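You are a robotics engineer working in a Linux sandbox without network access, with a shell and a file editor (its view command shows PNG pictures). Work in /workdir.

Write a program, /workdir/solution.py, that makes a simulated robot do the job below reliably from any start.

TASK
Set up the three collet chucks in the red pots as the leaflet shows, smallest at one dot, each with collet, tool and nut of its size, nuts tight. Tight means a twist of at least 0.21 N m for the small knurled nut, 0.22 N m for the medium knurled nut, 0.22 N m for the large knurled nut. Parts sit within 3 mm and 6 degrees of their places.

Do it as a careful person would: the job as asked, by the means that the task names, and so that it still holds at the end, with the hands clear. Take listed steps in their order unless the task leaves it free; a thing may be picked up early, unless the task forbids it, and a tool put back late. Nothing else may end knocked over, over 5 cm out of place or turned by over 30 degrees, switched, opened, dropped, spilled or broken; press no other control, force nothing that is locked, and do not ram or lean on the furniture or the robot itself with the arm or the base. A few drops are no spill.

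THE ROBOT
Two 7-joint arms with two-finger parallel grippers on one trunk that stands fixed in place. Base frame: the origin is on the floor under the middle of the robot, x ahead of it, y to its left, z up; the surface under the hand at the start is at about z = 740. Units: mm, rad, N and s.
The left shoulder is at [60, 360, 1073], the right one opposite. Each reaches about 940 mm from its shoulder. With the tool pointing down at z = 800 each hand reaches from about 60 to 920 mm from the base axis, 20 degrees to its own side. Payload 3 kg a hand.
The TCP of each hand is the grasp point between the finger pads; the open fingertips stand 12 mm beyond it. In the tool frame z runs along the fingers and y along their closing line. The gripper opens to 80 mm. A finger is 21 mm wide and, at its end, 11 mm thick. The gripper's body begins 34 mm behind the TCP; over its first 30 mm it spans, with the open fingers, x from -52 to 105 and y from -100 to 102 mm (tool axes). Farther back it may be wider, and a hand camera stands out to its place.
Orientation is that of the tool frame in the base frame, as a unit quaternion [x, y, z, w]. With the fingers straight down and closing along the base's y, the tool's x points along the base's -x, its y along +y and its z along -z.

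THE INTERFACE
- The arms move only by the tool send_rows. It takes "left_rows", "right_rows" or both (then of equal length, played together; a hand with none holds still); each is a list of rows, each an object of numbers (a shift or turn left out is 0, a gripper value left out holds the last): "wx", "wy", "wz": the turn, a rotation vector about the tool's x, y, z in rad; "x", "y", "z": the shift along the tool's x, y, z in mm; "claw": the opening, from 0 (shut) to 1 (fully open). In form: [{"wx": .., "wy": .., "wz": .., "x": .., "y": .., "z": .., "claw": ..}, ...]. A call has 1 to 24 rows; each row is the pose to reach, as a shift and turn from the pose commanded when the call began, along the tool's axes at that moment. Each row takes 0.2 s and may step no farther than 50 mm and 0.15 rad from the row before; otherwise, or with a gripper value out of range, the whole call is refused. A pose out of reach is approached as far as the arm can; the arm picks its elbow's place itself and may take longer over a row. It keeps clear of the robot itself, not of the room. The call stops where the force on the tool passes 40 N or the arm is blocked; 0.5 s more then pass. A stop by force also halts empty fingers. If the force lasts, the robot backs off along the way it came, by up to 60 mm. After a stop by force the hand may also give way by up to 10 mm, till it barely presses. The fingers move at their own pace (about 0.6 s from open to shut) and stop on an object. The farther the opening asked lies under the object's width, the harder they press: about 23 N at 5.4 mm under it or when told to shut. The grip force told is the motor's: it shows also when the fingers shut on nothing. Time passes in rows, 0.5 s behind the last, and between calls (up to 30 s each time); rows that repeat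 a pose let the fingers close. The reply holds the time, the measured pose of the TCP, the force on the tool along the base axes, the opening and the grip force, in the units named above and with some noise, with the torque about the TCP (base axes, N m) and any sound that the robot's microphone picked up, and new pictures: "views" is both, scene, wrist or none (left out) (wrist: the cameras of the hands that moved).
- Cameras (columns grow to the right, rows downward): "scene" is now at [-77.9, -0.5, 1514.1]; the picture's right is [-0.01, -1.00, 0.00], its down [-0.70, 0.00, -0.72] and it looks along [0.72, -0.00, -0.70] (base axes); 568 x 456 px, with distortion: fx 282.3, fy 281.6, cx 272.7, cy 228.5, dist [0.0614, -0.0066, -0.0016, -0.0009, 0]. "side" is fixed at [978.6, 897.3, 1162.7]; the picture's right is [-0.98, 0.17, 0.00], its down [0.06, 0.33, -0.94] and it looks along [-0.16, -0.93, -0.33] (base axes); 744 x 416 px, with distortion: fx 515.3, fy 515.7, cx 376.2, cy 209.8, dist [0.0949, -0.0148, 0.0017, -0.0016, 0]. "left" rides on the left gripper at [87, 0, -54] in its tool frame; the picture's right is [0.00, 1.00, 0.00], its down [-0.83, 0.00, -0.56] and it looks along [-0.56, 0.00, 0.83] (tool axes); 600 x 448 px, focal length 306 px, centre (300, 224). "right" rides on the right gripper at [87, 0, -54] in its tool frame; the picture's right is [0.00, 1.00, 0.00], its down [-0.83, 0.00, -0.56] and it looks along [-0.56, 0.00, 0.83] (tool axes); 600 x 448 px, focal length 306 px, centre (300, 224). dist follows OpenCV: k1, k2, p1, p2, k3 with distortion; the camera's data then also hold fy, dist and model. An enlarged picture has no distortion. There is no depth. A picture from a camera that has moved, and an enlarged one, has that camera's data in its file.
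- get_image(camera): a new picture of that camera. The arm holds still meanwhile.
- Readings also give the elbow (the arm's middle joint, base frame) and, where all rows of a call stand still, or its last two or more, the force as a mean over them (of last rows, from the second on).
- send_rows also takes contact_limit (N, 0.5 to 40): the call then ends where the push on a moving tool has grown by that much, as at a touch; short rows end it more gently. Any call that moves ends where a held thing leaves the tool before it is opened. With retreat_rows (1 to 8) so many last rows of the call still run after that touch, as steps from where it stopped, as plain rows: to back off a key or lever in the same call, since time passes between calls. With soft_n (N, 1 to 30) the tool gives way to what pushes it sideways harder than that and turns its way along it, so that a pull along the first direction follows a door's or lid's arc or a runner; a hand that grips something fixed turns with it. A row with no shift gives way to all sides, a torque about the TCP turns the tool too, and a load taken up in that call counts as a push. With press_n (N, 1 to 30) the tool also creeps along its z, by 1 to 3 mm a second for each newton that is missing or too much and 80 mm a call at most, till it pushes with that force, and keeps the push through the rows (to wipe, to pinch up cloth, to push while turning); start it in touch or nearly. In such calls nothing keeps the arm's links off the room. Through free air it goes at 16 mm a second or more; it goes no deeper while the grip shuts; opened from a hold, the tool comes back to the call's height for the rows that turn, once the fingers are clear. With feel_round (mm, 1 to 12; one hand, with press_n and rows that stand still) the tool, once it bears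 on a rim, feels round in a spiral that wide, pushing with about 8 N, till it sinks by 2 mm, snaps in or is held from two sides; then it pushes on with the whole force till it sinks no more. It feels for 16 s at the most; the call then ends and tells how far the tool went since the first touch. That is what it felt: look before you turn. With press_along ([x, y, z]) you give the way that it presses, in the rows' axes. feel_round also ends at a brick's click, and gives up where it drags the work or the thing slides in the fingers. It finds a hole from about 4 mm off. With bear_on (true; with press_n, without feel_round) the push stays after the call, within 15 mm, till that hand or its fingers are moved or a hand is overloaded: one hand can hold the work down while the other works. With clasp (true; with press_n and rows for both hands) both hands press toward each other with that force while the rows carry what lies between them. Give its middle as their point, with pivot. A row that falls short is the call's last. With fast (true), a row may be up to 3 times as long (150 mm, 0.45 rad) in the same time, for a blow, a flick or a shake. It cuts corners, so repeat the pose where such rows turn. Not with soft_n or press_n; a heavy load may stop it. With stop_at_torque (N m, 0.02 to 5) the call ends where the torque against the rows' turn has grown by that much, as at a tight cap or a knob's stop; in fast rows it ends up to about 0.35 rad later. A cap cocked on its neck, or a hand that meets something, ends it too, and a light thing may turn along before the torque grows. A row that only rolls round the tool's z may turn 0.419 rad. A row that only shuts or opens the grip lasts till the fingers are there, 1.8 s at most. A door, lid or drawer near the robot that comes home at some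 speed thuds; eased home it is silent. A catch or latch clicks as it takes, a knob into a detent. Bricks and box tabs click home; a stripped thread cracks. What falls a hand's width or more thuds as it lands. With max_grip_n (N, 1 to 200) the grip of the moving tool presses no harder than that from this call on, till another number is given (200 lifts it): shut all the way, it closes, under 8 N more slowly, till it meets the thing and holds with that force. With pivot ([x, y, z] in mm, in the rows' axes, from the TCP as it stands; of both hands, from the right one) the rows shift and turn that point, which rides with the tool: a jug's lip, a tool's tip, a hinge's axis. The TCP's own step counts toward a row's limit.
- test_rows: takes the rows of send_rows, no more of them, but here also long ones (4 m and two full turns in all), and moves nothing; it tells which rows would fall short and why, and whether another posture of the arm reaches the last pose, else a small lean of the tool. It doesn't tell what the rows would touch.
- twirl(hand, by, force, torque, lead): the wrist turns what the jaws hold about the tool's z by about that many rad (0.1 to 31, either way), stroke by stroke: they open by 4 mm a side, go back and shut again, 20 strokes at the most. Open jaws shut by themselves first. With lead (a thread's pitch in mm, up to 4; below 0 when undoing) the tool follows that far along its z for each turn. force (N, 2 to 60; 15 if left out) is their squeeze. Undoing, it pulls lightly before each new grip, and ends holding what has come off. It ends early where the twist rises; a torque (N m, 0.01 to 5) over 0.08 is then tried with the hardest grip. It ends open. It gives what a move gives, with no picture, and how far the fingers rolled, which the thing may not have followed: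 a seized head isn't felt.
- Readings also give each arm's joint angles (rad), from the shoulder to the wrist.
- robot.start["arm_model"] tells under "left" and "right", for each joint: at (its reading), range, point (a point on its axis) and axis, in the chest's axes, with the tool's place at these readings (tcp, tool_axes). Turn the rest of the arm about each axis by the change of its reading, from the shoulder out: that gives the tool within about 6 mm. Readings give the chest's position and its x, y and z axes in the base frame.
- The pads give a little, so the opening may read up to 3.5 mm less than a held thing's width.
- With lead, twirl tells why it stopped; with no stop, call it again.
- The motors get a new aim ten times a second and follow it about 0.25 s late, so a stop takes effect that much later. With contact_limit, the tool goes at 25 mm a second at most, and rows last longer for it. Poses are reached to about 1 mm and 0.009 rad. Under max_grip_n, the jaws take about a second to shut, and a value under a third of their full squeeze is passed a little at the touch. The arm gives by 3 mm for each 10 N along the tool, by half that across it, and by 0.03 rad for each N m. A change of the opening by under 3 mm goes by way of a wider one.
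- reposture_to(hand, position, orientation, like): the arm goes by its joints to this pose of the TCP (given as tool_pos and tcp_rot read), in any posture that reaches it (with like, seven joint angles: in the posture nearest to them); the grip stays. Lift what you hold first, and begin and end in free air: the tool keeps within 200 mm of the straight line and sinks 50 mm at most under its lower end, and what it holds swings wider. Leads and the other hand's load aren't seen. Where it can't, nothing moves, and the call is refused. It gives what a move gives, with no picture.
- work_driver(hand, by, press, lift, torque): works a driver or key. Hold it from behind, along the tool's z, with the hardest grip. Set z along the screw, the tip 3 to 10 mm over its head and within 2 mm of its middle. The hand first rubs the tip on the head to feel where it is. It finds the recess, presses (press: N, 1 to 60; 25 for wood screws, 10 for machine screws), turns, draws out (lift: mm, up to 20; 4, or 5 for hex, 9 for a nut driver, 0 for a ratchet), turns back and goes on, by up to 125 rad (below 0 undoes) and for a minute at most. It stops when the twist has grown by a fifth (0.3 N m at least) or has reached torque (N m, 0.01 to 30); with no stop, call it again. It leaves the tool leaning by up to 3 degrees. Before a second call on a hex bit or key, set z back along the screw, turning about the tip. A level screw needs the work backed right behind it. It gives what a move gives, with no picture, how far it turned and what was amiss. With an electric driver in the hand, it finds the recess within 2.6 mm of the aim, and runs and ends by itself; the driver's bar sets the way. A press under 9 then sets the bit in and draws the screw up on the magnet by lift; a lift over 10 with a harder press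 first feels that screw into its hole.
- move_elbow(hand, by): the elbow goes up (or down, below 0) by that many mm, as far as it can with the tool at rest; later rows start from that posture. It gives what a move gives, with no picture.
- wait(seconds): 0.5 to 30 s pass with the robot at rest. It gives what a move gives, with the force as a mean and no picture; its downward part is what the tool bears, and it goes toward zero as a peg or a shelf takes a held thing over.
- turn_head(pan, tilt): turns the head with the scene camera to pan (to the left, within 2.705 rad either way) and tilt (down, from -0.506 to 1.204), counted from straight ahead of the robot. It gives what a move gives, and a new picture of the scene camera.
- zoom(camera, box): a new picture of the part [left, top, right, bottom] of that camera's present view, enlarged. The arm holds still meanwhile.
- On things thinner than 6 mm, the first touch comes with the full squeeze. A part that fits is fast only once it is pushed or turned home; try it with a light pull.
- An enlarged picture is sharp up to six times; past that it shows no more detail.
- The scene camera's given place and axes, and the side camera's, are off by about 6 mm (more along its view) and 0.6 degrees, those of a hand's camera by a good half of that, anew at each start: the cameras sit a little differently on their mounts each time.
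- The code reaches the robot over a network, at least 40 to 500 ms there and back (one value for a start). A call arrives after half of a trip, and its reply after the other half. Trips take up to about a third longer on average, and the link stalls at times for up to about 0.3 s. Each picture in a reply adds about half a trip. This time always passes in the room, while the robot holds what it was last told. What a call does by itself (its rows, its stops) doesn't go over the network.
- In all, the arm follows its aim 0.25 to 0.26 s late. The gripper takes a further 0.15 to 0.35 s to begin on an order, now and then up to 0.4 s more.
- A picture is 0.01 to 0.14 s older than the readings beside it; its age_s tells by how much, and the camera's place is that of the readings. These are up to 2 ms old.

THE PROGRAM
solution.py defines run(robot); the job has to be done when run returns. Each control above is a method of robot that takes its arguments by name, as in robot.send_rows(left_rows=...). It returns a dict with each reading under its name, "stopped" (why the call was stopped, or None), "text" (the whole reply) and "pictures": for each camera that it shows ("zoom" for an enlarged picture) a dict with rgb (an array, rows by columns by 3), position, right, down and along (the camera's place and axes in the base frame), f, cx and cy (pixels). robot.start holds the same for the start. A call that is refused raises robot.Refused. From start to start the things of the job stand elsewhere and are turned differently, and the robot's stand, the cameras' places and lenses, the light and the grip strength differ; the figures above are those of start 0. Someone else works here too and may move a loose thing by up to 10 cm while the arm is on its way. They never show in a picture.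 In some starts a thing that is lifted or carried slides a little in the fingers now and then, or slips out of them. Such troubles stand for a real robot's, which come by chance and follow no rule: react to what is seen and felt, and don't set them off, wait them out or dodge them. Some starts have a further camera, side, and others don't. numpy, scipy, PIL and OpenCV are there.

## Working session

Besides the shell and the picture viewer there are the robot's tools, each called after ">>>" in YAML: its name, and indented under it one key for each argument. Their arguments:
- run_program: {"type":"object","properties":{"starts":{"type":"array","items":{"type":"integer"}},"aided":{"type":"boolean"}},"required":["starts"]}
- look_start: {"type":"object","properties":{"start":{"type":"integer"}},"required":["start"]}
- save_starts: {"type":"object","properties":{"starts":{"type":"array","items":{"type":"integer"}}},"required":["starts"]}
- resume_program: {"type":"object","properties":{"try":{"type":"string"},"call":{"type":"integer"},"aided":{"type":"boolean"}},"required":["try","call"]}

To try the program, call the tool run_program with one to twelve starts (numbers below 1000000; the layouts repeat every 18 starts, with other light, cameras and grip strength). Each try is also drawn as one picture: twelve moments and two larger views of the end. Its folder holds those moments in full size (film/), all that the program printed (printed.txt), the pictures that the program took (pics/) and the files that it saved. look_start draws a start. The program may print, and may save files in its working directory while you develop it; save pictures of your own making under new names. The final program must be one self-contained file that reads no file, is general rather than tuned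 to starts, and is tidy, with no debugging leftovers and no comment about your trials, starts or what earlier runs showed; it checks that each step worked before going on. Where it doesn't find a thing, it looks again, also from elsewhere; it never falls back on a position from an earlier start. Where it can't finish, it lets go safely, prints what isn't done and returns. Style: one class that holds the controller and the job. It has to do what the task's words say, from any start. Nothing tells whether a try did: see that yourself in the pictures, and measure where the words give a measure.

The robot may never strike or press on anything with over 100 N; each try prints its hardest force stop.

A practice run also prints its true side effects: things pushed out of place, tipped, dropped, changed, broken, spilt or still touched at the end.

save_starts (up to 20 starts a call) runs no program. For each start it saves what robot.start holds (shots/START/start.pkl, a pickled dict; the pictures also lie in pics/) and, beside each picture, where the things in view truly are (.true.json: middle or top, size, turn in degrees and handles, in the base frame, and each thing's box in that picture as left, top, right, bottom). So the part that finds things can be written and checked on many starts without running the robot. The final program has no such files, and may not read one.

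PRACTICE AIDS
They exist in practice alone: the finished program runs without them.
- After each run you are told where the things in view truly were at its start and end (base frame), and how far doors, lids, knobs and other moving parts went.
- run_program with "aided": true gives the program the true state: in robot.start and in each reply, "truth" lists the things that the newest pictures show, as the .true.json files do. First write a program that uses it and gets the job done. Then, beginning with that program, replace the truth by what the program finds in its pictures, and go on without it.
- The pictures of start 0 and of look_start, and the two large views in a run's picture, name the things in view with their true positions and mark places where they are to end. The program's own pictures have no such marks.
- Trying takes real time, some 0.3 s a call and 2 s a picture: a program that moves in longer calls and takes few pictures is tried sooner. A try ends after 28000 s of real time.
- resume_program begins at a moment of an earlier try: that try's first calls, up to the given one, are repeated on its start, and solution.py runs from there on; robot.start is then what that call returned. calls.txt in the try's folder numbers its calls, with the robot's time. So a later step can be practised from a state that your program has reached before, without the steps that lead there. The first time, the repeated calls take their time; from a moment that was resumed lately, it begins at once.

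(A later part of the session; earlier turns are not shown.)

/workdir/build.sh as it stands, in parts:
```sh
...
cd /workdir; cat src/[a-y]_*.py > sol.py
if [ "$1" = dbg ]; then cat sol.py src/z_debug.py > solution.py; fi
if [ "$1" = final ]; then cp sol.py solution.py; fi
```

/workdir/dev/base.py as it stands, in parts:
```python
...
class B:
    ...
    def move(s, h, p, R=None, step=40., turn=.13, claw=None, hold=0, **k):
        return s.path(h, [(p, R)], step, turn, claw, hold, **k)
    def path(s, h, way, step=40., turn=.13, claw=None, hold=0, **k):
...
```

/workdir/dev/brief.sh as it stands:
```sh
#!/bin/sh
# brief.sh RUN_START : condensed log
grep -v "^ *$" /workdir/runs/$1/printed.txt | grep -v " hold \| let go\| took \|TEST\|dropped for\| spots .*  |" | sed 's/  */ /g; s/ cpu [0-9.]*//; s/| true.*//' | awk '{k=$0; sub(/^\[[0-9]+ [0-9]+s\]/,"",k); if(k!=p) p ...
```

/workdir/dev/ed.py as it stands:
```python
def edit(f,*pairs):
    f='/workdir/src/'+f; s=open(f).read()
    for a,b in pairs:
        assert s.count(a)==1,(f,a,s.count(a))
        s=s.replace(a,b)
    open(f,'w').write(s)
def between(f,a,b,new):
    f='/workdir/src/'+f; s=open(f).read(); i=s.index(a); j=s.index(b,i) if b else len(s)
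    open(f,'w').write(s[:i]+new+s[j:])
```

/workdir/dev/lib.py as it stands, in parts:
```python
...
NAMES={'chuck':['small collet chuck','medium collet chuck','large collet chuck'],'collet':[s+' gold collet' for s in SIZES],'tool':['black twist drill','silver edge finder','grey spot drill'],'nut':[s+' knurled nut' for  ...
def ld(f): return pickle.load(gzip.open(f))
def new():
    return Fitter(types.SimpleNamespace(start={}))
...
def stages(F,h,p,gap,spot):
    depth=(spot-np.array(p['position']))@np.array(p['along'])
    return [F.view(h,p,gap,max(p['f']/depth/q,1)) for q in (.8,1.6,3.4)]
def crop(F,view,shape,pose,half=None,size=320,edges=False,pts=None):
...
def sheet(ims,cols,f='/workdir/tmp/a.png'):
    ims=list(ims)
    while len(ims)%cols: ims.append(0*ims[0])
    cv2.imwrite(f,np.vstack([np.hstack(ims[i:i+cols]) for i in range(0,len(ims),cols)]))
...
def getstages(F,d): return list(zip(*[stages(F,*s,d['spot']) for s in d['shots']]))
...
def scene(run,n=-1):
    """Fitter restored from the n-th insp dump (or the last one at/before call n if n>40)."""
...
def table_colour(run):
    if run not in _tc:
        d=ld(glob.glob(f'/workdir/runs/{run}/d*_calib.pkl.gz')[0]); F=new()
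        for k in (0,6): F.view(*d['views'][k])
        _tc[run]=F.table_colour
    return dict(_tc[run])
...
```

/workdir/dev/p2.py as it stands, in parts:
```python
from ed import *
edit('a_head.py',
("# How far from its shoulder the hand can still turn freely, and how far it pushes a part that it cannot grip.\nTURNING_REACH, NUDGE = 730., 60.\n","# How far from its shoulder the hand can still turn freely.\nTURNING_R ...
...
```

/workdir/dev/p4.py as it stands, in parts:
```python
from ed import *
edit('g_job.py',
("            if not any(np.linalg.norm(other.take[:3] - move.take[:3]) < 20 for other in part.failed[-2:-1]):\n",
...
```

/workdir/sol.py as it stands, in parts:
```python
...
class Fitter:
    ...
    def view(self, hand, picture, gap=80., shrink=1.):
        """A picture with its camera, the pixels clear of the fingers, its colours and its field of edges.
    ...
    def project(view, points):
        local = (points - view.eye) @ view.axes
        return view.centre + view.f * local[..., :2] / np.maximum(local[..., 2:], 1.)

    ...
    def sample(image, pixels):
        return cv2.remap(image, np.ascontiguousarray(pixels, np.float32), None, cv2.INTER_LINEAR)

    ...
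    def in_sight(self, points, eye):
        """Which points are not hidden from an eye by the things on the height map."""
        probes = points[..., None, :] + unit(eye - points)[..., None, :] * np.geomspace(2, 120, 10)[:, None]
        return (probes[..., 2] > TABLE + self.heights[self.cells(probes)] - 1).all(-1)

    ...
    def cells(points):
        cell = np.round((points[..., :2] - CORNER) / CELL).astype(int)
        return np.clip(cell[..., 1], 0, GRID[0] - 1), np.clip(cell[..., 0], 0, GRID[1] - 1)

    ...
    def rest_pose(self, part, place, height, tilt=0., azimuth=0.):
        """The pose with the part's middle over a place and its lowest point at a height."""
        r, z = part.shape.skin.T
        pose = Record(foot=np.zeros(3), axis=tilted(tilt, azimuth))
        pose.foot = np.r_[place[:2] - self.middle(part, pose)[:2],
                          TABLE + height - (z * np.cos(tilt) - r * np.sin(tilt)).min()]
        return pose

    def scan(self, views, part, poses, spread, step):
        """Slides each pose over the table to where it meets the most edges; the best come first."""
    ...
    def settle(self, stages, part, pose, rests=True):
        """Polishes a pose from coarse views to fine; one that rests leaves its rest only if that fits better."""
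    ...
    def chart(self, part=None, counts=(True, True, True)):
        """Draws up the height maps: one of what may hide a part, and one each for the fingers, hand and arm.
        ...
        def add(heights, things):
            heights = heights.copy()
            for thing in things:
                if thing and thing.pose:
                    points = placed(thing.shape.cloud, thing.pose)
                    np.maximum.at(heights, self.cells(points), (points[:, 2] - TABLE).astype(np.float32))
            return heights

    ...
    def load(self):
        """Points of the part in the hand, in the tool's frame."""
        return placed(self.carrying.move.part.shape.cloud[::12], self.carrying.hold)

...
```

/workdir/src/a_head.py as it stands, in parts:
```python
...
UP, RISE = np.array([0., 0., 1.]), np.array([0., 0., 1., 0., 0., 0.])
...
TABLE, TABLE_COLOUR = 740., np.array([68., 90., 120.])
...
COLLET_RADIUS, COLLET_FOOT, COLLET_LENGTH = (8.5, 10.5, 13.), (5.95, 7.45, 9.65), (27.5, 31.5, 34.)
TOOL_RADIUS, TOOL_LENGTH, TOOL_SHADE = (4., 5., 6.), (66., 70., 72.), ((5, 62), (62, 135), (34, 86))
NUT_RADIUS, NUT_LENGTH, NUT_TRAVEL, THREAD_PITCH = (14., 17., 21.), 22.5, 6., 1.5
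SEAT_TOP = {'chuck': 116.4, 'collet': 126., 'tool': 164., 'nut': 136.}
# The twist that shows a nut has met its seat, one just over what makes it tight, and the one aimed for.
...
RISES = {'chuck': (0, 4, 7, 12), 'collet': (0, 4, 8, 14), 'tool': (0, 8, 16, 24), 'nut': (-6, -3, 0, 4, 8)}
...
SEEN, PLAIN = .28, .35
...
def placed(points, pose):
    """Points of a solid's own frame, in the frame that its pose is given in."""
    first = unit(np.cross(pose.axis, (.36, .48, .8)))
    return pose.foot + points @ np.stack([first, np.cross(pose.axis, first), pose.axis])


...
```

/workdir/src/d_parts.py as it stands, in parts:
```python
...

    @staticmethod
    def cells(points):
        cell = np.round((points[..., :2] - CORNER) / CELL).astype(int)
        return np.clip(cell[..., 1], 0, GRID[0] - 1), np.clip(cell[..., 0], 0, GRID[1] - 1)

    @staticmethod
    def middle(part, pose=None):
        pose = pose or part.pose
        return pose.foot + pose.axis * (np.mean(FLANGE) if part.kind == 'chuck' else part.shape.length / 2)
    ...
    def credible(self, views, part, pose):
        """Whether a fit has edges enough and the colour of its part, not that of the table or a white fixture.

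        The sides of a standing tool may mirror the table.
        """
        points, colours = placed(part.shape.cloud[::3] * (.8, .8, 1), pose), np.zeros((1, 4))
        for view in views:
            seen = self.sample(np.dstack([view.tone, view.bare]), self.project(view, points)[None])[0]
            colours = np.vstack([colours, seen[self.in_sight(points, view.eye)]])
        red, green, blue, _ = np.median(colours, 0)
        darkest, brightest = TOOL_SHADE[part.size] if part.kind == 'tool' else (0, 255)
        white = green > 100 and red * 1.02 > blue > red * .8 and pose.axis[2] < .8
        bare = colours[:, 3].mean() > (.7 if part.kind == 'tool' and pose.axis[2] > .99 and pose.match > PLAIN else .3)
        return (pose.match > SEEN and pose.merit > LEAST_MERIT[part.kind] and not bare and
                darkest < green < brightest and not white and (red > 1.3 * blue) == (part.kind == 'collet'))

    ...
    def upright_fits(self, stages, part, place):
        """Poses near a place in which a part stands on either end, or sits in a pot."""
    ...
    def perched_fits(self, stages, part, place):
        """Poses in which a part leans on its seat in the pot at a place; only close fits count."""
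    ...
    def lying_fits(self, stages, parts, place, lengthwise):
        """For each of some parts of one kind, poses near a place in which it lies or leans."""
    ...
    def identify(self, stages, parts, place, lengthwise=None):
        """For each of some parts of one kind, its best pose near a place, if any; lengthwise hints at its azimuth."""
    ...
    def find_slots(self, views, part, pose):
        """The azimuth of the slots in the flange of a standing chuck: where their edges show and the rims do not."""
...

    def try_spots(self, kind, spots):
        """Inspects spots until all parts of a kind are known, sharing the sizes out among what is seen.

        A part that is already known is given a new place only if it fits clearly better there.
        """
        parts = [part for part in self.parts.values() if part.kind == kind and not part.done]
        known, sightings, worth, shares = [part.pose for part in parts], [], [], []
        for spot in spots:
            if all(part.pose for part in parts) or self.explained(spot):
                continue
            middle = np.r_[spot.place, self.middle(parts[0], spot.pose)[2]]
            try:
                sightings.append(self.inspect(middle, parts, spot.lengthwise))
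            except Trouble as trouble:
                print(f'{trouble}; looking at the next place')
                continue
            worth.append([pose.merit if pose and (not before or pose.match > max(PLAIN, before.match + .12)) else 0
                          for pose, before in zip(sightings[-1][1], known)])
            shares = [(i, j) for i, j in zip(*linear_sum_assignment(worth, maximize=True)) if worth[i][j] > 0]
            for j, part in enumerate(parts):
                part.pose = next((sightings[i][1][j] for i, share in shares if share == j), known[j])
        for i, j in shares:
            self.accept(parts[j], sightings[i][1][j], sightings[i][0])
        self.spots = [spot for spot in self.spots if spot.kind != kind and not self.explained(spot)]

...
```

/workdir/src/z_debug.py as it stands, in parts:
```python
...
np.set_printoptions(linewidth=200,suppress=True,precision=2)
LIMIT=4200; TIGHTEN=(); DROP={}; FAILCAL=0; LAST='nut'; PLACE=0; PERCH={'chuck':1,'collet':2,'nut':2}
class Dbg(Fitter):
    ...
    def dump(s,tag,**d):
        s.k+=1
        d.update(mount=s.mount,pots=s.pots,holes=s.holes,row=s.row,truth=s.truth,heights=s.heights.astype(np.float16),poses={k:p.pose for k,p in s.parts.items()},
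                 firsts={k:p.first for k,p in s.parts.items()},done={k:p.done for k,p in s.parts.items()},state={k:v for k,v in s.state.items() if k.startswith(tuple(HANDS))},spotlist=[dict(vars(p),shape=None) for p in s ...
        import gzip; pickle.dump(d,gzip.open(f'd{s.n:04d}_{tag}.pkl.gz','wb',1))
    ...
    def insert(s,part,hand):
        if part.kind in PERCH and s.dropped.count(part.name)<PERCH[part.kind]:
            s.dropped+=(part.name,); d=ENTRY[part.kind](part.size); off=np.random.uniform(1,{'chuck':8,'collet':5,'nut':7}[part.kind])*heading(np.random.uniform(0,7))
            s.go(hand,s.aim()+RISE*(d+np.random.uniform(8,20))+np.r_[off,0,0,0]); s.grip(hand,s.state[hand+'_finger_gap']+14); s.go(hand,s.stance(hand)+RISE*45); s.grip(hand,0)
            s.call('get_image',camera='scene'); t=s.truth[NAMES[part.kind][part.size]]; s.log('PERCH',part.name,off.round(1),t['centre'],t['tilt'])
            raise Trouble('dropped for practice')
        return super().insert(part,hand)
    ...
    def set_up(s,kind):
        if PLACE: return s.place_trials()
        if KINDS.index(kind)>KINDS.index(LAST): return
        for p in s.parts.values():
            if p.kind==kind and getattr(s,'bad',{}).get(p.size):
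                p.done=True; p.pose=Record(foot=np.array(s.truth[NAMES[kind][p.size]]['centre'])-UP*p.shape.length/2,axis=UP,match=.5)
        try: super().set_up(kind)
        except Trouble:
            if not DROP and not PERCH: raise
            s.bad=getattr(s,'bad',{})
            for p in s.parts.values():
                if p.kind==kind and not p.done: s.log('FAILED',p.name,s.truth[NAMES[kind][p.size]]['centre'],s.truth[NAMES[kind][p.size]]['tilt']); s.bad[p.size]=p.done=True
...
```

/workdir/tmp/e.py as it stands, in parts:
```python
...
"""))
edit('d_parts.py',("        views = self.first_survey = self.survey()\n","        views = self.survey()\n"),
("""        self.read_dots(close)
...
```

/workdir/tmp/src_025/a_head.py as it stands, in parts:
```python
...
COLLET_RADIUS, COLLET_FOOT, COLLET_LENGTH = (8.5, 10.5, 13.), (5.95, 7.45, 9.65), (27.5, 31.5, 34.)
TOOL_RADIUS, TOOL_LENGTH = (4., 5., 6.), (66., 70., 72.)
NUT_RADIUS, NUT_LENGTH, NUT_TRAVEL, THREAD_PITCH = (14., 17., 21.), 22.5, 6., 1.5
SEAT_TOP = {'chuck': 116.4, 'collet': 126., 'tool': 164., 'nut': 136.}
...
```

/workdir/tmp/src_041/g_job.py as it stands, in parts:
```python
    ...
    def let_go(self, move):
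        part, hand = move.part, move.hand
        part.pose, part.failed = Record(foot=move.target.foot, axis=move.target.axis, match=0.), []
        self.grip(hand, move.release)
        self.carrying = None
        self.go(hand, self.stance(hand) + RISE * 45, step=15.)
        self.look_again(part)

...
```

View /workdir/tmp/a.png

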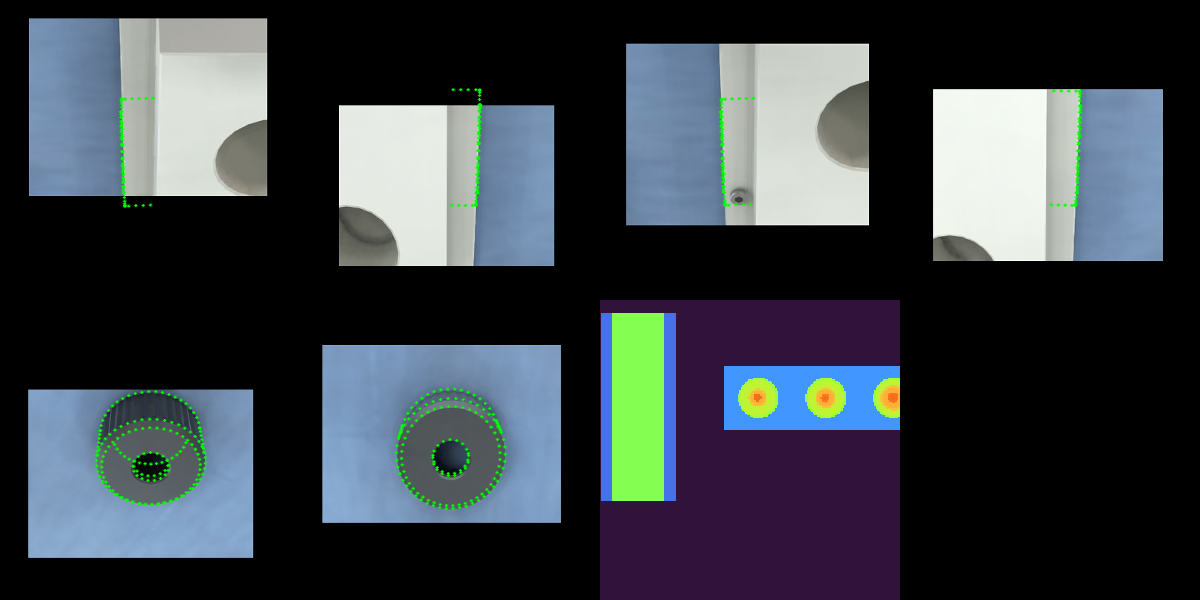

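```bash
cd /workdir; export OMP_NUM_THREADS=1 OPENBLAS_NUM_THREADS=1; ls runs | sed 's/_start.*//' | uniq | tr '\n' ' '; for r in $(ls runs | sed 's/_start.*//' | uniq); do echo -n "$r:$(ls runs/${r}_start*/ 2>/dev/null| grep -c insp) "; done; cat > dev/t5.py <<'E'
from lib import *
out=[]
for run in sorted(glob.glob('/workdir/runs/0*')):
    name=run.split('/')[-1]
    if int(name[:3])<27 or hash(0) or int(name.split('start')[1])%2!=int(sys.argv[1]): continue
    cs=glob.glob(run+'/d*_calib.pkl.gz')
    if not cs: continue
    c=ld(cs[0]); F=new()
    for k in ('ground','bench','leaflet'): setattr(F,k,c[k])
    tc=None
    for f in sorted(glob.glob(run+'/d*_insp.pkl.gz')):
        d=ld(f)
        if not d['truth'] or 'fits' not in d: continue
        F.mount=d['mount']; F.heights=d['heights'].astype(np.float32); V=None
        for key,p in zip(d['keys'],d['fits']):
            if not p or (p.axis[2]>.98 and key[0]!='nut'): continue
            part=F.parts[key]; mid=p.foot+p.axis*part.shape.length/2
            err=min(np.linalg.norm(mid-d['truth'][n]['centre']) for n in NAMES[key[0]] if n in d['truth']) if any(n in d['truth'] for n in NAMES[key[0]]) else 99
            P=placed(part.shape.cloud[::3]*(.8,.8,1),p); sunk=np.mean(P[:,2]<TABLE+F.ground[F.cells(P)]-3)
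            g=(0,0,0)
            if key[0] in('nut','chuck'):
                if V is None:
                    tc=tc or table_colour(name); F.table_colour=dict(tc); V=[F.view(h,q,gap,max(q['f']/((d['spot']-np.array(q['position']))@np.array(q['along']))/.8,1)) for h,q,gap in d['shots']]
                col=np.zeros((1,3))
                for v in V: col=np.vstack([col,F.sample(v.tone,F.project(v,P)[None])[0][F.in_sight(P,v.eye)]])
                g=np.median(col,0)
            out.append((f[14:-12],key,err,sunk,p.axis[2],p.match,p.merit,*g))
pickle.dump(out,open(f'/workdir/tmp/t5_{sys.argv[1]}.pkl','wb'))
E
(timeout 550 python3 dev/t5.py 0 & timeout 550 python3 dev/t5.py 1; wait); ls -la tmp/t5_*
```

```text
002 003 004 005 006 007 008 009 010 011 012 013 014 015 016 017 018 019 020 021 022 023 024 025 026 027 028 029 030 031 032 033 034 035 036 037 038 039 040 041 042 002:0 003:0 004:0 005:0 006:0 007:0 008:0 009:0 010:0 011:0 012:108 013:0 014:0 015:0 016:0 017:72 018:39 019:279 020:0 021:0 022:0 023:0 024:0 025:173 026:280 027:377 028:181 029:374 030:0 031:0 032:12 033:18 034:230 035:0 036:297 037:324 038:400 039:282 040:45 041:238 042:216 -rw-r--r-- 1 agent agent 68533 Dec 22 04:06 tmp/t5_0.pkl
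-rw-r--r-- 1 agent agent 89505 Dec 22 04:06 tmp/t5_1.pkl
```

```bash
cd /workdir; cat > dev/t6.py <<'E'
import pickle,numpy as np
O=pickle.load(open('tmp/t5_0.pkl','rb'))+pickle.load(open('tmp/t5_1.pkl','rb'))
for kind in ('chuck','collet','tool','nut'):
    T=[o for o in O if o[1][0]==kind and o[2]<8]; Fa=[o for o in O if o[1][0]==kind and o[2]>=8]
    print(kind,len(T),len(Fa),'green',np.percentile([o[8] for o in T],[0,1,50,99,100]).round())
    for o in sorted(T,key=lambda o:-o[3])[:5]: print('   T',o[0],o[1][1],np.round(o[2:],2))
    for o in sorted(Fa,key=lambda o:-o[3])[:14]: print('   F',o[0],o[1][1],np.round(o[2:],2))
E
python3 - <<'E'
import numpy as np; np.set_printoptions(suppress=True,linewidth=200)
import os; os.chdir('/workdir'); exec(open('dev/t6.py').read())
E
```

```text
chuck 89 0 green [ 51.  53.  81. 108. 109.]
   T 034_start71/d0126 2 [ 0.68  0.03  0.27  0.29 49.6  72.03 79.27 87.34]
   T 034_start71/d0126 1 [  0.39   0.01   0.28   0.43 122.75  71.46  78.68  86.91]
   T 027_start6/d0137 0 [ 1.23  0.    0.27  0.38 94.39 89.65 90.79 92.92]
   T 027_start6/d0137 1 [ 1.22  0.    0.27  0.35 81.29 90.49 92.32 94.42]
   T 027_start6/d0261 0 [ 1.35  0.    0.27  0.36 86.98 89.17 91.68 93.98]
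collet 97 2 green [0. 0. 0. 0. 0.]
   T 027_start1/d0798 2 [ 3.46  0.21  0.13  0.28 11.67  0.    0.    0.  ]
   T 027_start14/d0792 1 [ 0.71  0.   -1.    0.7  69.02  0.    0.    0.  ]
   T 027_start14/d0885 2 [ 0.38  0.    0.15  0.59 70.97  0.    0.    0.  ]
   T 027_start14/d0921 1 [ 0.61  0.    0.15  0.6  58.61  0.    0.    0.  ]
   T 027_start14/d0976 1 [ 0.7   0.    0.16  0.57 57.24  0.    0.    0.  ]
   F 029_start41/d0526 0 [288.38   0.01   0.14   0.5   11.36   0.     0.     0.  ]
   F 036_start9/d0280 0 [365.11   0.01   0.16   0.47  11.81   0.     0.     0.  ]
tool 402 11 green [0. 0. 0. 0. 0.]
   T 038_start10/d1143 2 [ 5.07  0.38  0.08  0.38 20.36  0.    0.    0.  ]
   T 037_start84/d0615 2 [ 4.88  0.38 -0.06  0.55 36.58  0.    0.    0.  ]
   T 029_start43/d1126 2 [ 3.55  0.31  0.01  0.48 28.75  0.    0.    0.  ]
   T 038_start14/d0497 2 [ 3.85  0.28 -0.15  0.37 21.61  0.    0.    0.  ]
   T 041_start20/d0956 2 [ 1.66  0.28  0.    0.57 46.01  0.    0.    0.  ]
   F 039_start2/d0315 0 [21.24  0.2   0.    0.42 30.28  0.    0.    0.  ]
   F 038_start6/d2039 0 [ 8.94  0.03  0.03  0.37 22.3   0.    0.    0.  ]
   F 039_start2/d0434 1 [ 8.94  0.   -0.09  0.33 23.55  0.    0.    0.  ]
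   F 029_start50/d1306 0 [ 8.22  0.   -0.02  0.53 46.58  0.    0.    0.  ]
   F 037_start84/d0887 0 [10.81  0.    0.19  0.33 28.15  0.    0.    0.  ]
   F 037_start84/d1059 0 [13.04  0.   -0.1   0.3  24.36  0.    0.    0.  ]
   F 038_start6/d0575 0 [ 8.21  0.    0.    0.4  25.83  0.    0.    0.  ]
   F 039_start14/d0780 2 [10.39  0.   -0.05  0.29 13.07  0.    0.    0.  ]
   F 039_start14/d1442 2 [10.77  0.   -0.05  0.28 11.53  0.    0.    0.  ]
   F 029_start43/d1491 0 [10.44  0.    0.28  0.31 15.19  0.    0.    0.  ]
   F 042_start33/d0541 0 [19.34  0.    0.97  0.38 10.94  0.    0.    0.  ]
nut 388 3 green [18. 24. 37. 47. 50.]
   T 027_start14/d1420 2 [  0.3    0.     1.     0.52 120.1   42.31  44.95  46.9 ]
   T 027_start14/d1499 0 [ 0.42  0.    1.    0.42 58.53 36.42 39.61 41.42]
   T 027_start14/d1592 0 [ 0.84  0.    1.    0.51 81.3  37.1  39.6  41.44]
   T 027_start14/d1661 0 [ 0.39  0.    1.    0.44 48.61 32.16 34.17 35.72]
   T 027_start6/d1671 2 [ 0.36  0.    1.    0.43 88.28 38.39 40.5  41.95]
   F 042_start31/d1058 2 [171.77   0.46  -0.06   0.7   50.95  99.1  109.29 115.06]
   F 042_start31/d1309 2 [168.47   0.45  -0.06   0.68  56.23 103.78 114.38 120.76]
   F 042_start31/d1058 1 [172.11   0.44  -0.06   0.63  35.05 102.72 111.79 115.93]
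```

```bash
cd /workdir; export OMP_NUM_THREADS=1 OPENBLAS_NUM_THREADS=1
python3 - <<'E'
import sys; sys.path.insert(0,'dev')
from ed import *
edit('a_head.py',("TOOL_RADIUS, TOOL_LENGTH, TOOL_SHADE = (4., 5., 6.), (66., 70., 72.), ((5, 62), (62, 135), (34, 86))\n","TOOL_RADIUS, TOOL_LENGTH = (4., 5., 6.), (66., 70., 72.)\n"),
("SEAT_TOP = {","""# The least and most green that each part shows where the table has TABLE_COLOUR.
SHADES = {'chuck': [(25, 160)] * 3, 'collet': [(0, 255)] * 3, 'tool': [(5, 62), (62, 135), (34, 86)],
          'nut': [(5, 78)] * 3}
SEAT_TOP = {"""))
edit('d_parts.py',("darkest, brightest = TOOL_SHADE[part.size] if part.kind == 'tool' else (0, 255)","darkest, brightest = SHADES[part.kind][part.size]"),
("""            worth.append([pose.merit if pose and (not before or pose.match > max(PLAIN, before.match + .12)) else 0
                          for pose, before in zip(sightings[-1][1], known)])
""","""            worth.append([pose.merit if pose and self.outdoes(pose, before) else 0
                          for pose, before in zip(sightings[-1][1], known)])
"""),
('''    def try_spots(self, kind, spots):
        """Inspects spots until all parts of a kind are known, sharing the sizes out among what is seen.

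        A part that is already known is given a new place only if it fits clearly better there.
        """
''','''    @staticmethod
    def outdoes(pose, other):
        """Whether a fit is clearly better than another, if there is one."""
        return not other or pose.match > other.match + .1 and pose.merit > other.merit

    def try_spots(self, kind, spots):
        """Inspects spots until all parts of a kind are known, sharing the sizes out among what is seen."""
'''))
edit('g_job.py',("part.pose, part.failed = Record(foot=move.target.foot, axis=move.target.axis, match=0.), []","part.pose, part.failed = Record(foot=move.target.foot, axis=move.target.axis, match=0., merit=0.), []"))
edit('z_debug.py',("axis=UP,match=.5)","axis=UP,match=.5,merit=999)"))
E
./build.sh; cat > dev/t7.py <<'E'
from lib import *
# all in-pot inspections where the upright fit is not plain: upright vs perched
k=0
for run in sorted(glob.glob('/workdir/runs/04[12]*')+glob.glob('/workdir/runs/03[478]*')):
    name=run.split('/')[-1]; k+=1
    if k%2!=int(sys.argv[1]): continue
    seen={}
    for f in sorted(glob.glob(run+'/d*_insp.pkl.gz')):
        d=ld(f)
        if not d['truth'] or np.linalg.norm(d['pots']-d['spot'][:2],axis=1).min()>10: continue
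        if any(p and p.match>.36 and p.axis[2]>.998 for p in d['fits']): continue
        n=int(f.split('/d')[-1][:4]); hole=np.linalg.norm(d['pots']-d['spot'][:2],axis=1).argmin()
        key=[q for q in d['keys'] if q[1]==hole] or d['keys'][:1]; key=key[0]
        T=d['truth'].get(NAMES[key[0]][key[1]]); there=T and np.linalg.norm(np.array(T['centre'][:2])-d['pots'][hole])<15
        tag=(key,tuple(T['centre']) if there else 0); seen[tag]=seen.get(tag,0)+1
        if seen[tag]>(2 if there else 1): continue
        F,d=scene(name,n); F.table_colour=table_colour(name); part=F.parts[key]; F.chart(part); S=getstages(F,d)
        U=[p for p in F.upright_fits(S,part,d['spot'][:2]) if F.credible(S[0],part,p)]
        P=[p for p in F.perched_fits(S,part,d['pots'][hole]) if F.credible(S[0],part,p)]
        def say(L):
            if not L: return '-'
            p=max(L,key=lambda p:p.merit); return f'{p.match:.2f}/{p.merit:.0f} t{np.degrees(np.arccos(p.axis[2])):.0f} e{np.linalg.norm(p.foot+p.axis*part.shape.length/2-T["centre"]):.0f}'
        if U or P or there: print(name.replace('start',''),n,key[0],key[1],f'tt{T["tilt"]}' if there else 'absent','U',say(U),'P',say(P),flush=True)
        else: print('.',end='',flush=True)
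E
(timeout 560 python3 dev/t7.py 0 > tmp/t7_0 & timeout 560 python3 dev/t7.py 1 > tmp/t7_1; wait); cat tmp/t7_0 tmp/t7_1
```

```text
034_59 475 tool 0 tt0 U 0.35/7 t0 e0 P -
034_61 664 nut 1 tt0 U 0.35/38 t1 e1 P -
034_71 254 chuck 1 tt0 U 0.35/94 t0 e1 P -
........................042_32 396 collet 1 tt59 U - P 0.52/53 t59 e0
042_32 424 collet 1 tt0 U - P -
.042_32 743 nut 0 tt48 U - P 0.47/53 t49 e1
042_32 811 nut 0 tt48 U - P 0.42/41 t48 e1
..042_34 655 nut 0 tt34 U - P 0.48/51 t35 e1
..042_34 1040 nut 1 tt49 U - P 0.43/51 t48 e1
042_34 1106 nut 1 tt49 U - P 0.42/53 t49 e1
.034_54 520 tool 2 tt0 U 0.32/5 t0 e1 P -
034_54 680 nut 1 tt0 U 0.36/39 t0 e1 P -
034_54 715 nut 2 tt0 U 0.34/44 t1 e0 P -
..037_10 615 tool 0 tt0 U 0.34/6 t0 e1 P -
..........038_10 1238 tool 0 tt0 U - P -
...038_61 817 tool 1 tt11 U - P 0.54/43 t11 e1
038_61 906 tool 1 tt11 U - P 0.55/43 t11 e0
.......041_20 1144 tool 2 tt18 U - P 0.65/36 t17 e1
....041_28 514 collet 2 tt53 U - P 0.48/56 t53 e1
041_28 577 collet 2 tt53 U - P 0.55/67 t53 e1
...042_31 815 nut 1 tt48 U - P 0.43/47 t48 e1
042_31 878 nut 1 tt48 U - P 0.38/48 t48 e1
.042_33 336 collet 0 tt59 U - P 0.47/35 t58 e1
042_33 364 collet 0 tt42 U - P 0.46/35 t43 e1
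042_33 541 tool 0 tt0 U 0.33/8 t0 e16 P 0.36/10 t14 e19
042_33 559 tool 0 tt0 U 0.29/4 t0 e8 P -
042_33 594 tool 0 tt0 U 0.29/4 t0 e1 P -
.
```

```bash
cd /workdir; export OMP_NUM_THREADS=1 OPENBLAS_NUM_THREADS=1; sh dev/brief.sh 042_start33 170 | awk '/^\[(49[0-9]|5[0-9][0-9]) |^the /' | head -24;  cat > dev/t4.py <<'E'
from lib import *
ims=[]
for run,n,key in (('042_start33',541,('tool',0)),('042_start33',559,('tool',0)),('042_start33',594,('tool',0)),('042_start32',424,('collet',1))):
    F,d=scene(run,n); F.table_colour=table_colour(run); part=F.parts[key]; F.chart(part); S=getstages(F,d)
    T=d['truth'][NAMES[key[0]][key[1]]]; print(T['centre'],d['spot'],d['fits'])
    p=Record(foot=np.array(T['centre'])-UP*part.shape.length/2,axis=UP)
    q=F.settle(S[1:],part,p,False); print('  ',q.foot-p.foot,q.match,q.merit,F.credible(S[0],part,q))
    ims+=[crop(F,v,part.shape,p,half=50,size=300,pts=False) for v in S[-1]]
sheet(ims,4)
E
timeout 500 python3 dev/t4.py
```

```text
[497 733s] insp tool [ 709. -188. 778.] 0:0.52/14
[508 749s] insp tool [710. -76. 778.] 1:0.35/15
[508 749s] = large tool [ 710. -130. 781.] t0 m0.46 E[0.4 0.2 0. ] tt0
[508 749s] = small tool [ 710. -186. 778.] t0 m0.52 E[ 0.3 -0. 0. ] tt0
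[508 749s] = medium tool [710. -74. 780.] t0 m0.35 E[-0.3 0.1 0. ] tt0
[509 749s] PLAN small tool right (0, -20, None) [ 710.6 -187.09 796.05 1.83 -0.35 -0. ] [618.41 239.73 889.05 0.79 -0.35 -0. ] 24 24 cost 2.7
[541 798s] = small tool [624. 245. 889.] t14 m0.38 E[ 5.5 4.3 18.1] tt0
[544 808s] PLAN small tool left (0, 0, None) [627.49 248.37 906.78 0.79 0.24 0. ] [619.2 240.51 889.25 0.79 -0. 0. ] 24 24 cost 1.2
the small tool may have been moved; trying again
[559 828s] = small tool [621. 242. 879.] t0 m0.30 E[1.8 1.2 8. ] tt0
[560 828s] PLAN small tool left (0, 0, None) [620.78 242.17 897.25 -1.83 -0. 0. ] [619.2 240.51 889.25 -1.83 -0. 0. ] 24 24 cost 0.7
[594 871s] = small tool [620. 240. 871.] t0 m0.29 E[-0.4 -0.3 0. ] tt0
[596 876s] PLAN medium tool right (0, -5, None) [709.59 -74.15 800.24 1.31 -0.09 -0. ] [619.18 149.21 889.24 1.05 -0.09 -0. ] 26 26 cost 1.2
[619.0, 241.0, 871.0] [619.2  240.51 871.  ] [namespace(foot=array([618.96, 239.68, 857.  ]), axis=array([0.17, 0.17, 0.97]), match=np.float64(0.3753079173534921), merit=np.float64(10.944947835506031))]
   [ 0.65 -0.35  0.  ] 0.389147449082989 8.228523640998509 True
[619.0, 241.0, 871.0] [624.45 245.28 889.05] [namespace(foot=array([620.78, 242.17, 846.  ]), axis=array([0., 0., 1.]), match=np.float64(0.29705746434429736), merit=np.float64(4.5357180016059))]
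   [ 0.62 -0.01  0.  ] 0.3681755052434479 6.685629466236811 True
[620.0, 240.0, 871.0] [619.2  240.51 871.  ] [namespace(foot=array([619.55, 239.74, 838.  ]), axis=array([0., 0., 1.]), match=np.float64(0.288434408328229), merit=np.float64(3.752977301863))]
   [-0.42 -0.23  0.  ] 0.29405537320632147 3.9919102635699275 True
[570.0, -50.0, 850.0] [569.07 -44.9  864.22] [None]
   [-0.38 -0.16  0.36] 0.4488902337836009 38.921738235194226 True
```

View /workdir/tmp/a.png

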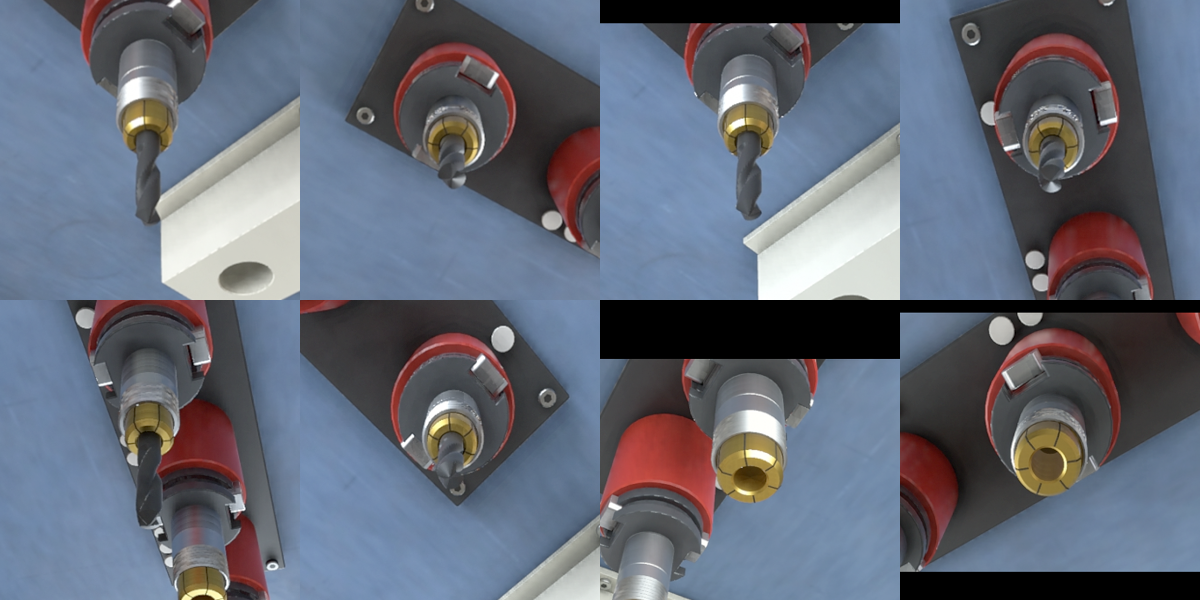

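```bash
cd /workdir; export OMP_NUM_THREADS=1 OPENBLAS_NUM_THREADS=1; cat > dev/t8.py <<'E'
from lib import *
k=0; out=[]
for run in sorted(glob.glob('/workdir/runs/04[12]*')+glob.glob('/workdir/runs/03[4678]*')+glob.glob('/workdir/runs/02[79]*')):
    name=run.split('/')[-1]; k+=1
    if k%2!=int(sys.argv[1]): continue
    cs=glob.glob(run+'/d*_calib.pkl.gz')
    if not cs: continue
    c=ld(cs[0]); tc=None
    for f in sorted(glob.glob(run+'/d*_insp.pkl.gz')):
        d=ld(f)
        if not d['truth'] or d['keys'][0][0]!='tool' or np.linalg.norm(d['pots']-d['spot'][:2],axis=1).min()>10: continue
        hole=np.linalg.norm(d['pots']-d['spot'][:2],axis=1).argmin(); key=('tool',hole)
        T=d['truth'].get(NAMES['tool'][hole]); there=T and np.linalg.norm(np.array(T['centre'][:2])-d['pots'][hole])<15
        if not there or key not in d['keys']: continue
        F=new(); F.mount=d['mount']; F.pots=d['pots']; F.heights=d['heights'].astype(np.float32); tc=tc or table_colour(name); F.table_colour=dict(tc)
        part=F.parts[key]; S=getstages(F,d); R=[]
        for r in (0,8,16,24):
            p=F.scan(S[1],part,[F.rest_pose(part,d['spot'][:2],SEAT_TOP['tool']-part.shape.length+r)],2,.8)[0]; m0=p.merit
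            p=F.settle(S[1:],part,p,False); R.append((m0,p.match,p.merit))
        out.append((f[14:-12],hole,T['centre'][2]+part.shape.length/2-TABLE-SEAT_TOP['tool'],T['tilt'],R))
pickle.dump(out,open(f'/workdir/tmp/t8_{sys.argv[1]}.pkl','wb'))
E
(timeout 560 python3 dev/t8.py 0 & timeout 560 python3 dev/t8.py 1; wait); python3 - <<'E'
import pickle,numpy as np
np.set_printoptions(suppress=True,linewidth=200,precision=2)
O=pickle.load(open('/workdir/tmp/t8_0.pkl','rb'))+pickle.load(open('/workdir/tmp/t8_1.pkl','rb'))
S=[o for o in O if abs(o[2])<2]; print(len(O),len(S))
bad=[0,0,0]
for o in O:
    R=np.array(o[4]); top=np.argsort(-R[:,0])[:2]; picks=(top[R[top,2].argmax()],R[:,2].argmax(),R[:,1].argmax())
    if abs(o[2])<2: bad=np.add(bad,np.array(picks)>0)
    if abs(o[2])>=2 or any(picks) or R[0,1]<.3: print(o[0],o[1],o[2],o[3],picks,R[:,1],R[:,2])
print(bad)
for h in range(3): print(h,np.percentile([o[4][0][1] for o in S if o[1]==h],[0,5,50]),np.percentile([o[4][0][2] for o in S if o[1]==h],[0,5,50]))
E
```

```text
157 146
029_start50/d1372 0 0.0 0 (np.int64(3), np.int64(3), np.int64(0)) [0.45 0.38 0.37 0.36] [10.92  9.3  10.6  11.35]
038_start10/d1238 0 0.0 0 (np.int64(0), np.int64(0), np.int64(0)) [0.24 0.23 0.2  0.15] [ 1.81  1.5   0.02 -3.05]
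038_start61/d0817 1 26.0 11 (np.int64(0), np.int64(0), np.int64(1)) [0.11 0.12 0.09 0.08] [ -8.52  -8.76 -11.93 -15.1 ]
038_start61/d0906 1 26.0 11 (np.int64(0), np.int64(0), np.int64(0)) [0.1  0.08 0.03 0.04] [ -9.74 -12.61 -19.52 -19.02]
038_start61/d0928 1 26.0 11 (np.int64(1), np.int64(1), np.int64(1)) [0.13 0.19 0.18 0.13] [-6.22 -1.54 -2.17 -8.75]
038_start61/d1017 1 26.0 11 (np.int64(0), np.int64(0), np.int64(0)) [0.08 0.03 0.02 0.06] [-11.35 -17.17 -19.69 -17.  ]
038_start61/d1038 1 26.0 11 (np.int64(0), np.int64(0), np.int64(0)) [0.06 0.03 0.05 0.04] [-13.28 -16.89 -16.98 -19.92]
038_start61/d1127 1 26.0 11 (np.int64(1), np.int64(1), np.int64(3)) [0.09 0.1  0.07 0.11] [-10.52 -10.35 -14.79 -10.81]
038_start61/d1149 1 26.0 11 (np.int64(0), np.int64(0), np.int64(1)) [0.1  0.1  0.09 0.09] [ -9.07  -9.82 -11.88 -12.95]
038_start61/d1238 1 26.0 11 (np.int64(0), np.int64(0), np.int64(0)) [0.06 0.02 0.02 0.04] [-13.14 -19.04 -19.69 -19.43]
038_start61/d1260 1 26.0 11 (np.int64(1), np.int64(1), np.int64(2)) [0.14 0.18 0.18 0.14] [-5.28 -2.49 -2.67 -7.37]
038_start61/d1352 1 26.0 11 (np.int64(0), np.int64(0), np.int64(0)) [0.1  0.08 0.05 0.06] [ -9.42 -12.6  -16.56 -16.9 ]
038_start84/d0858 0 0.0 0 (np.int64(3), np.int64(3), np.int64(0)) [0.44 0.41 0.4  0.38] [10.14 10.63 11.71 12.2 ]
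041_start20/d1144 2 29.0 18 (np.int64(0), np.int64(0), np.int64(0)) [0.21 0.19 0.19 0.16] [ 0.41 -0.6  -0.92 -2.99]
042_start33/d0541 0 0.0 0 (np.int64(3), np.int64(3), np.int64(0)) [0.39 0.33 0.33 0.33] [8.24 6.86 7.87 8.55]
042_start33/d0559 0 0.0 0 (np.int64(1), np.int64(1), np.int64(1)) [0.25 0.29 0.16 0.14] [ 1.95  4.24 -2.31 -4.41]
042_start33/d0594 0 0.0 0 (np.int64(0), np.int64(0), np.int64(0)) [0.29 0.26 0.23 0.19] [ 3.97  2.96  1.51 -0.74]
[4 4 1]
0 [0.24 0.31 0.4 ] [1.81 4.82 8.83]
1 [0.4  0.41 0.48] [19.22 20.17 27.05]
2 [0.32 0.36 0.49] [ 5.48  7.24 13.49]
```

```bash
cd /workdir; export OMP_NUM_THREADS=1 OPENBLAS_NUM_THREADS=1
python3 - <<'E'
import sys; sys.path.insert(0,'dev')
from ed import *
between('d_parts.py',"    def upright_fits(","    def perched_fits(",'''    def upright_poses(self, part, place, heights):
        tilts = (0, np.pi)[:1 + (part.kind in ('collet', 'nut'))]
        return [self.rest_pose(part, place, height, tilt) for height in heights for tilt in tilts]

    def standing_fits(self, stages, part, place):
        """Poses near a place in which a part stands on either end."""
        floors = self.floors(part.kind, place)
        poses = (self.scan(stages[0], part, self.upright_poses(part, place, floors), 18, 1.5)[:2] +
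                 self.scan(stages[1], part, self.upright_poses(part, place, floors[:1]), 6, 1))
        return [self.settle(stages[1:], part, pose) for pose in self.scan(stages[1], part, poses, 2, .8)[:2]]

    def seated_fits(self, stages, part, place):
        """Poses in which a part sits upright on its seat in the pot at a place, or a little above or below it."""
        heights = SEAT_TOP[part.kind] - part.shape.length + np.array(RISES[part.kind])
        poses = self.scan(stages[1], part, self.upright_poses(part, place, heights), 2, .8)
        if part.kind == 'tool':
            return [max((self.settle(stages[1:], part, pose) for pose in poses), key=lambda pose: pose.match)]
        return [self.settle(stages[1:], part, pose, False) for pose in poses[:2]]

''')
between('d_parts.py',"    def identify(","    def find_slots(",'''    def identify(self, stages, parts, place, lengthwise=None):
        """For each of some parts of one kind, its best pose near a place, if any; lengthwise hints at its azimuth."""
        def best(part, poses):
            return max((pose for pose in poses if pose and self.credible(stages[0], part, pose)),
                       key=lambda pose: pose.merit, default=None)

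        pot = min(self.pots, key=lambda pot: np.linalg.norm(pot - place))
        in_pot = np.linalg.norm(pot - place) < 14
        found = [best(part, self.seated_fits(stages, part, pot)) or best(part, self.perched_fits(stages, part, pot))
                 if in_pot else best(part, self.standing_fits(stages, part, place)) for part in parts]
        if parts[0].kind == 'tool' and (in_pot or np.linalg.norm(self.holes['tool'] - place, axis=1).min() < 10):
            return found
        if lengthwise is None and any(pose and pose.match > PLAIN for pose in found):
            return found
        lying = self.lying_fits(stages, parts, place, lengthwise)
        return [best(part, [pose, *others]) for part, pose, others in zip(parts, found, lying)]

''')
E
./build.sh; cat > dev/t9.py <<'E'
from lib import *
# regression: re-identify stored in-pot inspections (sample) and compare with stored fits and truth
k=0; n=0; rng=np.random.default_rng(0); t0=time.time()
for run in sorted(glob.glob('/workdir/runs/04[12]*')+glob.glob('/workdir/runs/03[78]*'))[::-1]:
    name=run.split('/')[-1]; k+=1
    if k%2!=int(sys.argv[1]): continue
    c=ld(glob.glob(run+'/d*_calib.pkl.gz')[0]); tc=table_colour(name)
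    for f in sorted(glob.glob(run+'/d*_insp.pkl.gz')):
        if time.time()-t0>520: break
        d=ld(f)
        if not d['truth']: continue
        inpot=np.linalg.norm(d['pots']-d['spot'][:2],axis=1).min()<14
        if rng.random()>((.8 if any(d['fits']) else .25) if inpot else .15): continue
        F=new(); F.mount=d['mount']; F.heights=d['heights'].astype(np.float32); F.table_colour=dict(tc); F.ground=c['ground']
        for q in ('pots','holes','row'): setattr(F,q,d[q])
        parts=[F.parts[q] for q in d['keys']]; R=F.identify(getstages(F,d),parts,d['spot'][:2],d.get('lengthwise')); n+=1
        for part,a,b in zip(parts,d['fits'],R):
            if bool(a)!=bool(b) or a and (np.linalg.norm(a.foot-b.foot)>1.2 or np.linalg.norm(a.axis-b.axis)>.04):
                T=d['truth'].get(NAMES[part.kind][part.size]); say=lambda p: p and f'{p.match:.2f}/{p.merit:.0f} t{np.degrees(np.arccos(min(p.axis[2],1))):.0f} e{np.linalg.norm(p.foot+p.axis*part.shape.length/2-T["centre"]):.1f}'
                print(f[14:-12],part.name,len(parts),'pot' if inpot else '','old',say(a),'new',say(b),flush=True)
print(n,'checked')
E
(timeout 570 python3 dev/t9.py 0 > tmp/t9_0 2>&1 & timeout 570 python3 dev/t9.py 1 > tmp/t9_1 2>&1; wait); cat tmp/t9_0 tmp/t9_1
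```

```text
042_start33/d0541 small tool 1 pot old 0.38/11 t14 e19.3 new 0.39/8 t0 e0.7
042_start33/d0559 small tool 1 pot old 0.30/5 t0 e8.3 new 0.37/7 t0 e0.6
041_start28/d0577 large collet 1 pot old None new 0.55/67 t53 e0.7
041_start28/d0807 large collet 1 pot old None new 0.53/65 t53 e0.8
041_start28/d0883 large collet 1 pot old None new 0.49/59 t53 e0.6
041_start20/d1144 large tool 1 pot old 0.57/29 t14 e2.7 new 0.65/36 t17 e1.2
038_start84/d0858 small tool 1 pot old 0.40/12 t0 e16.0 new 0.44/10 t0 e0.4
038_start61/d0534 small tool 3  old 0.66/66 t90 e2.6 new 0.66/67 t90 e0.9
038_start61/d1260 medium tool 2 pot old None new 0.60/50 t11 e0.7
038_start43/d0709 small tool 1  old 0.65/33 t88 e0.8 new 0.68/35 t90 e0.5
184 checked
042_start34/d1193 medium nut 2 pot old None new 0.40/54 t48 e0.8
042_start34/d1213 medium nut 2 pot old None new 0.43/42 t49 e0.8
042_start34/d1301 medium nut 2 pot old None new 0.41/38 t48 e0.5
042_start34/d1454 medium nut 2 pot old None new 0.43/54 t49 e0.8
042_start32/d0811 small nut 3 pot old None new 0.42/41 t48 e0.7
042_start32/d0909 small nut 3 pot old None new 0.47/63 t48 e0.7
042_start32/d1199 small nut 3 pot old None new 0.44/45 t48 e0.7
041_start30/d0316 medium collet 3 pot old None new 0.34/12 t178 e588.4
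037_start84/d0887 small tool 1  old 0.33/28 t79 e10.8 new 0.40/28 t90 e2.0
196 checked
```

```bash
cd /workdir; python3 - <<'E'
import sys; sys.path.insert(0,'dev')
from ed import *
edit('z_debug.py',("TIGHTEN=(); DROP={}; FAILCAL=0; LAST='nut'; PLACE=0; PERCH={'chuck':1,'collet':2,'nut':2}","TIGHTEN=(0,1,2); DROP={}; FAILCAL=0; LAST='nut'; PLACE=0; PERCH={'tool':1,'nut':2}"),
("np.random.uniform(1,{'chuck':8,'collet':5,'nut':7}[part.kind])","np.random.uniform(*{'chuck':(1,8),'collet':(1,5),'nut':(4.5,6.5),'tool':(.5,1.8)}[part.kind])"))
E
./build.sh dbg; python3 dev/lint.py; awk 'length>120{print FILENAME": "FNR}' sol.py
```

```text
unused local read_dots view
unused local find_fixtures view
UNDEFINED follow gap
UNDEFINED follow step
unread field None
1853 lines
```

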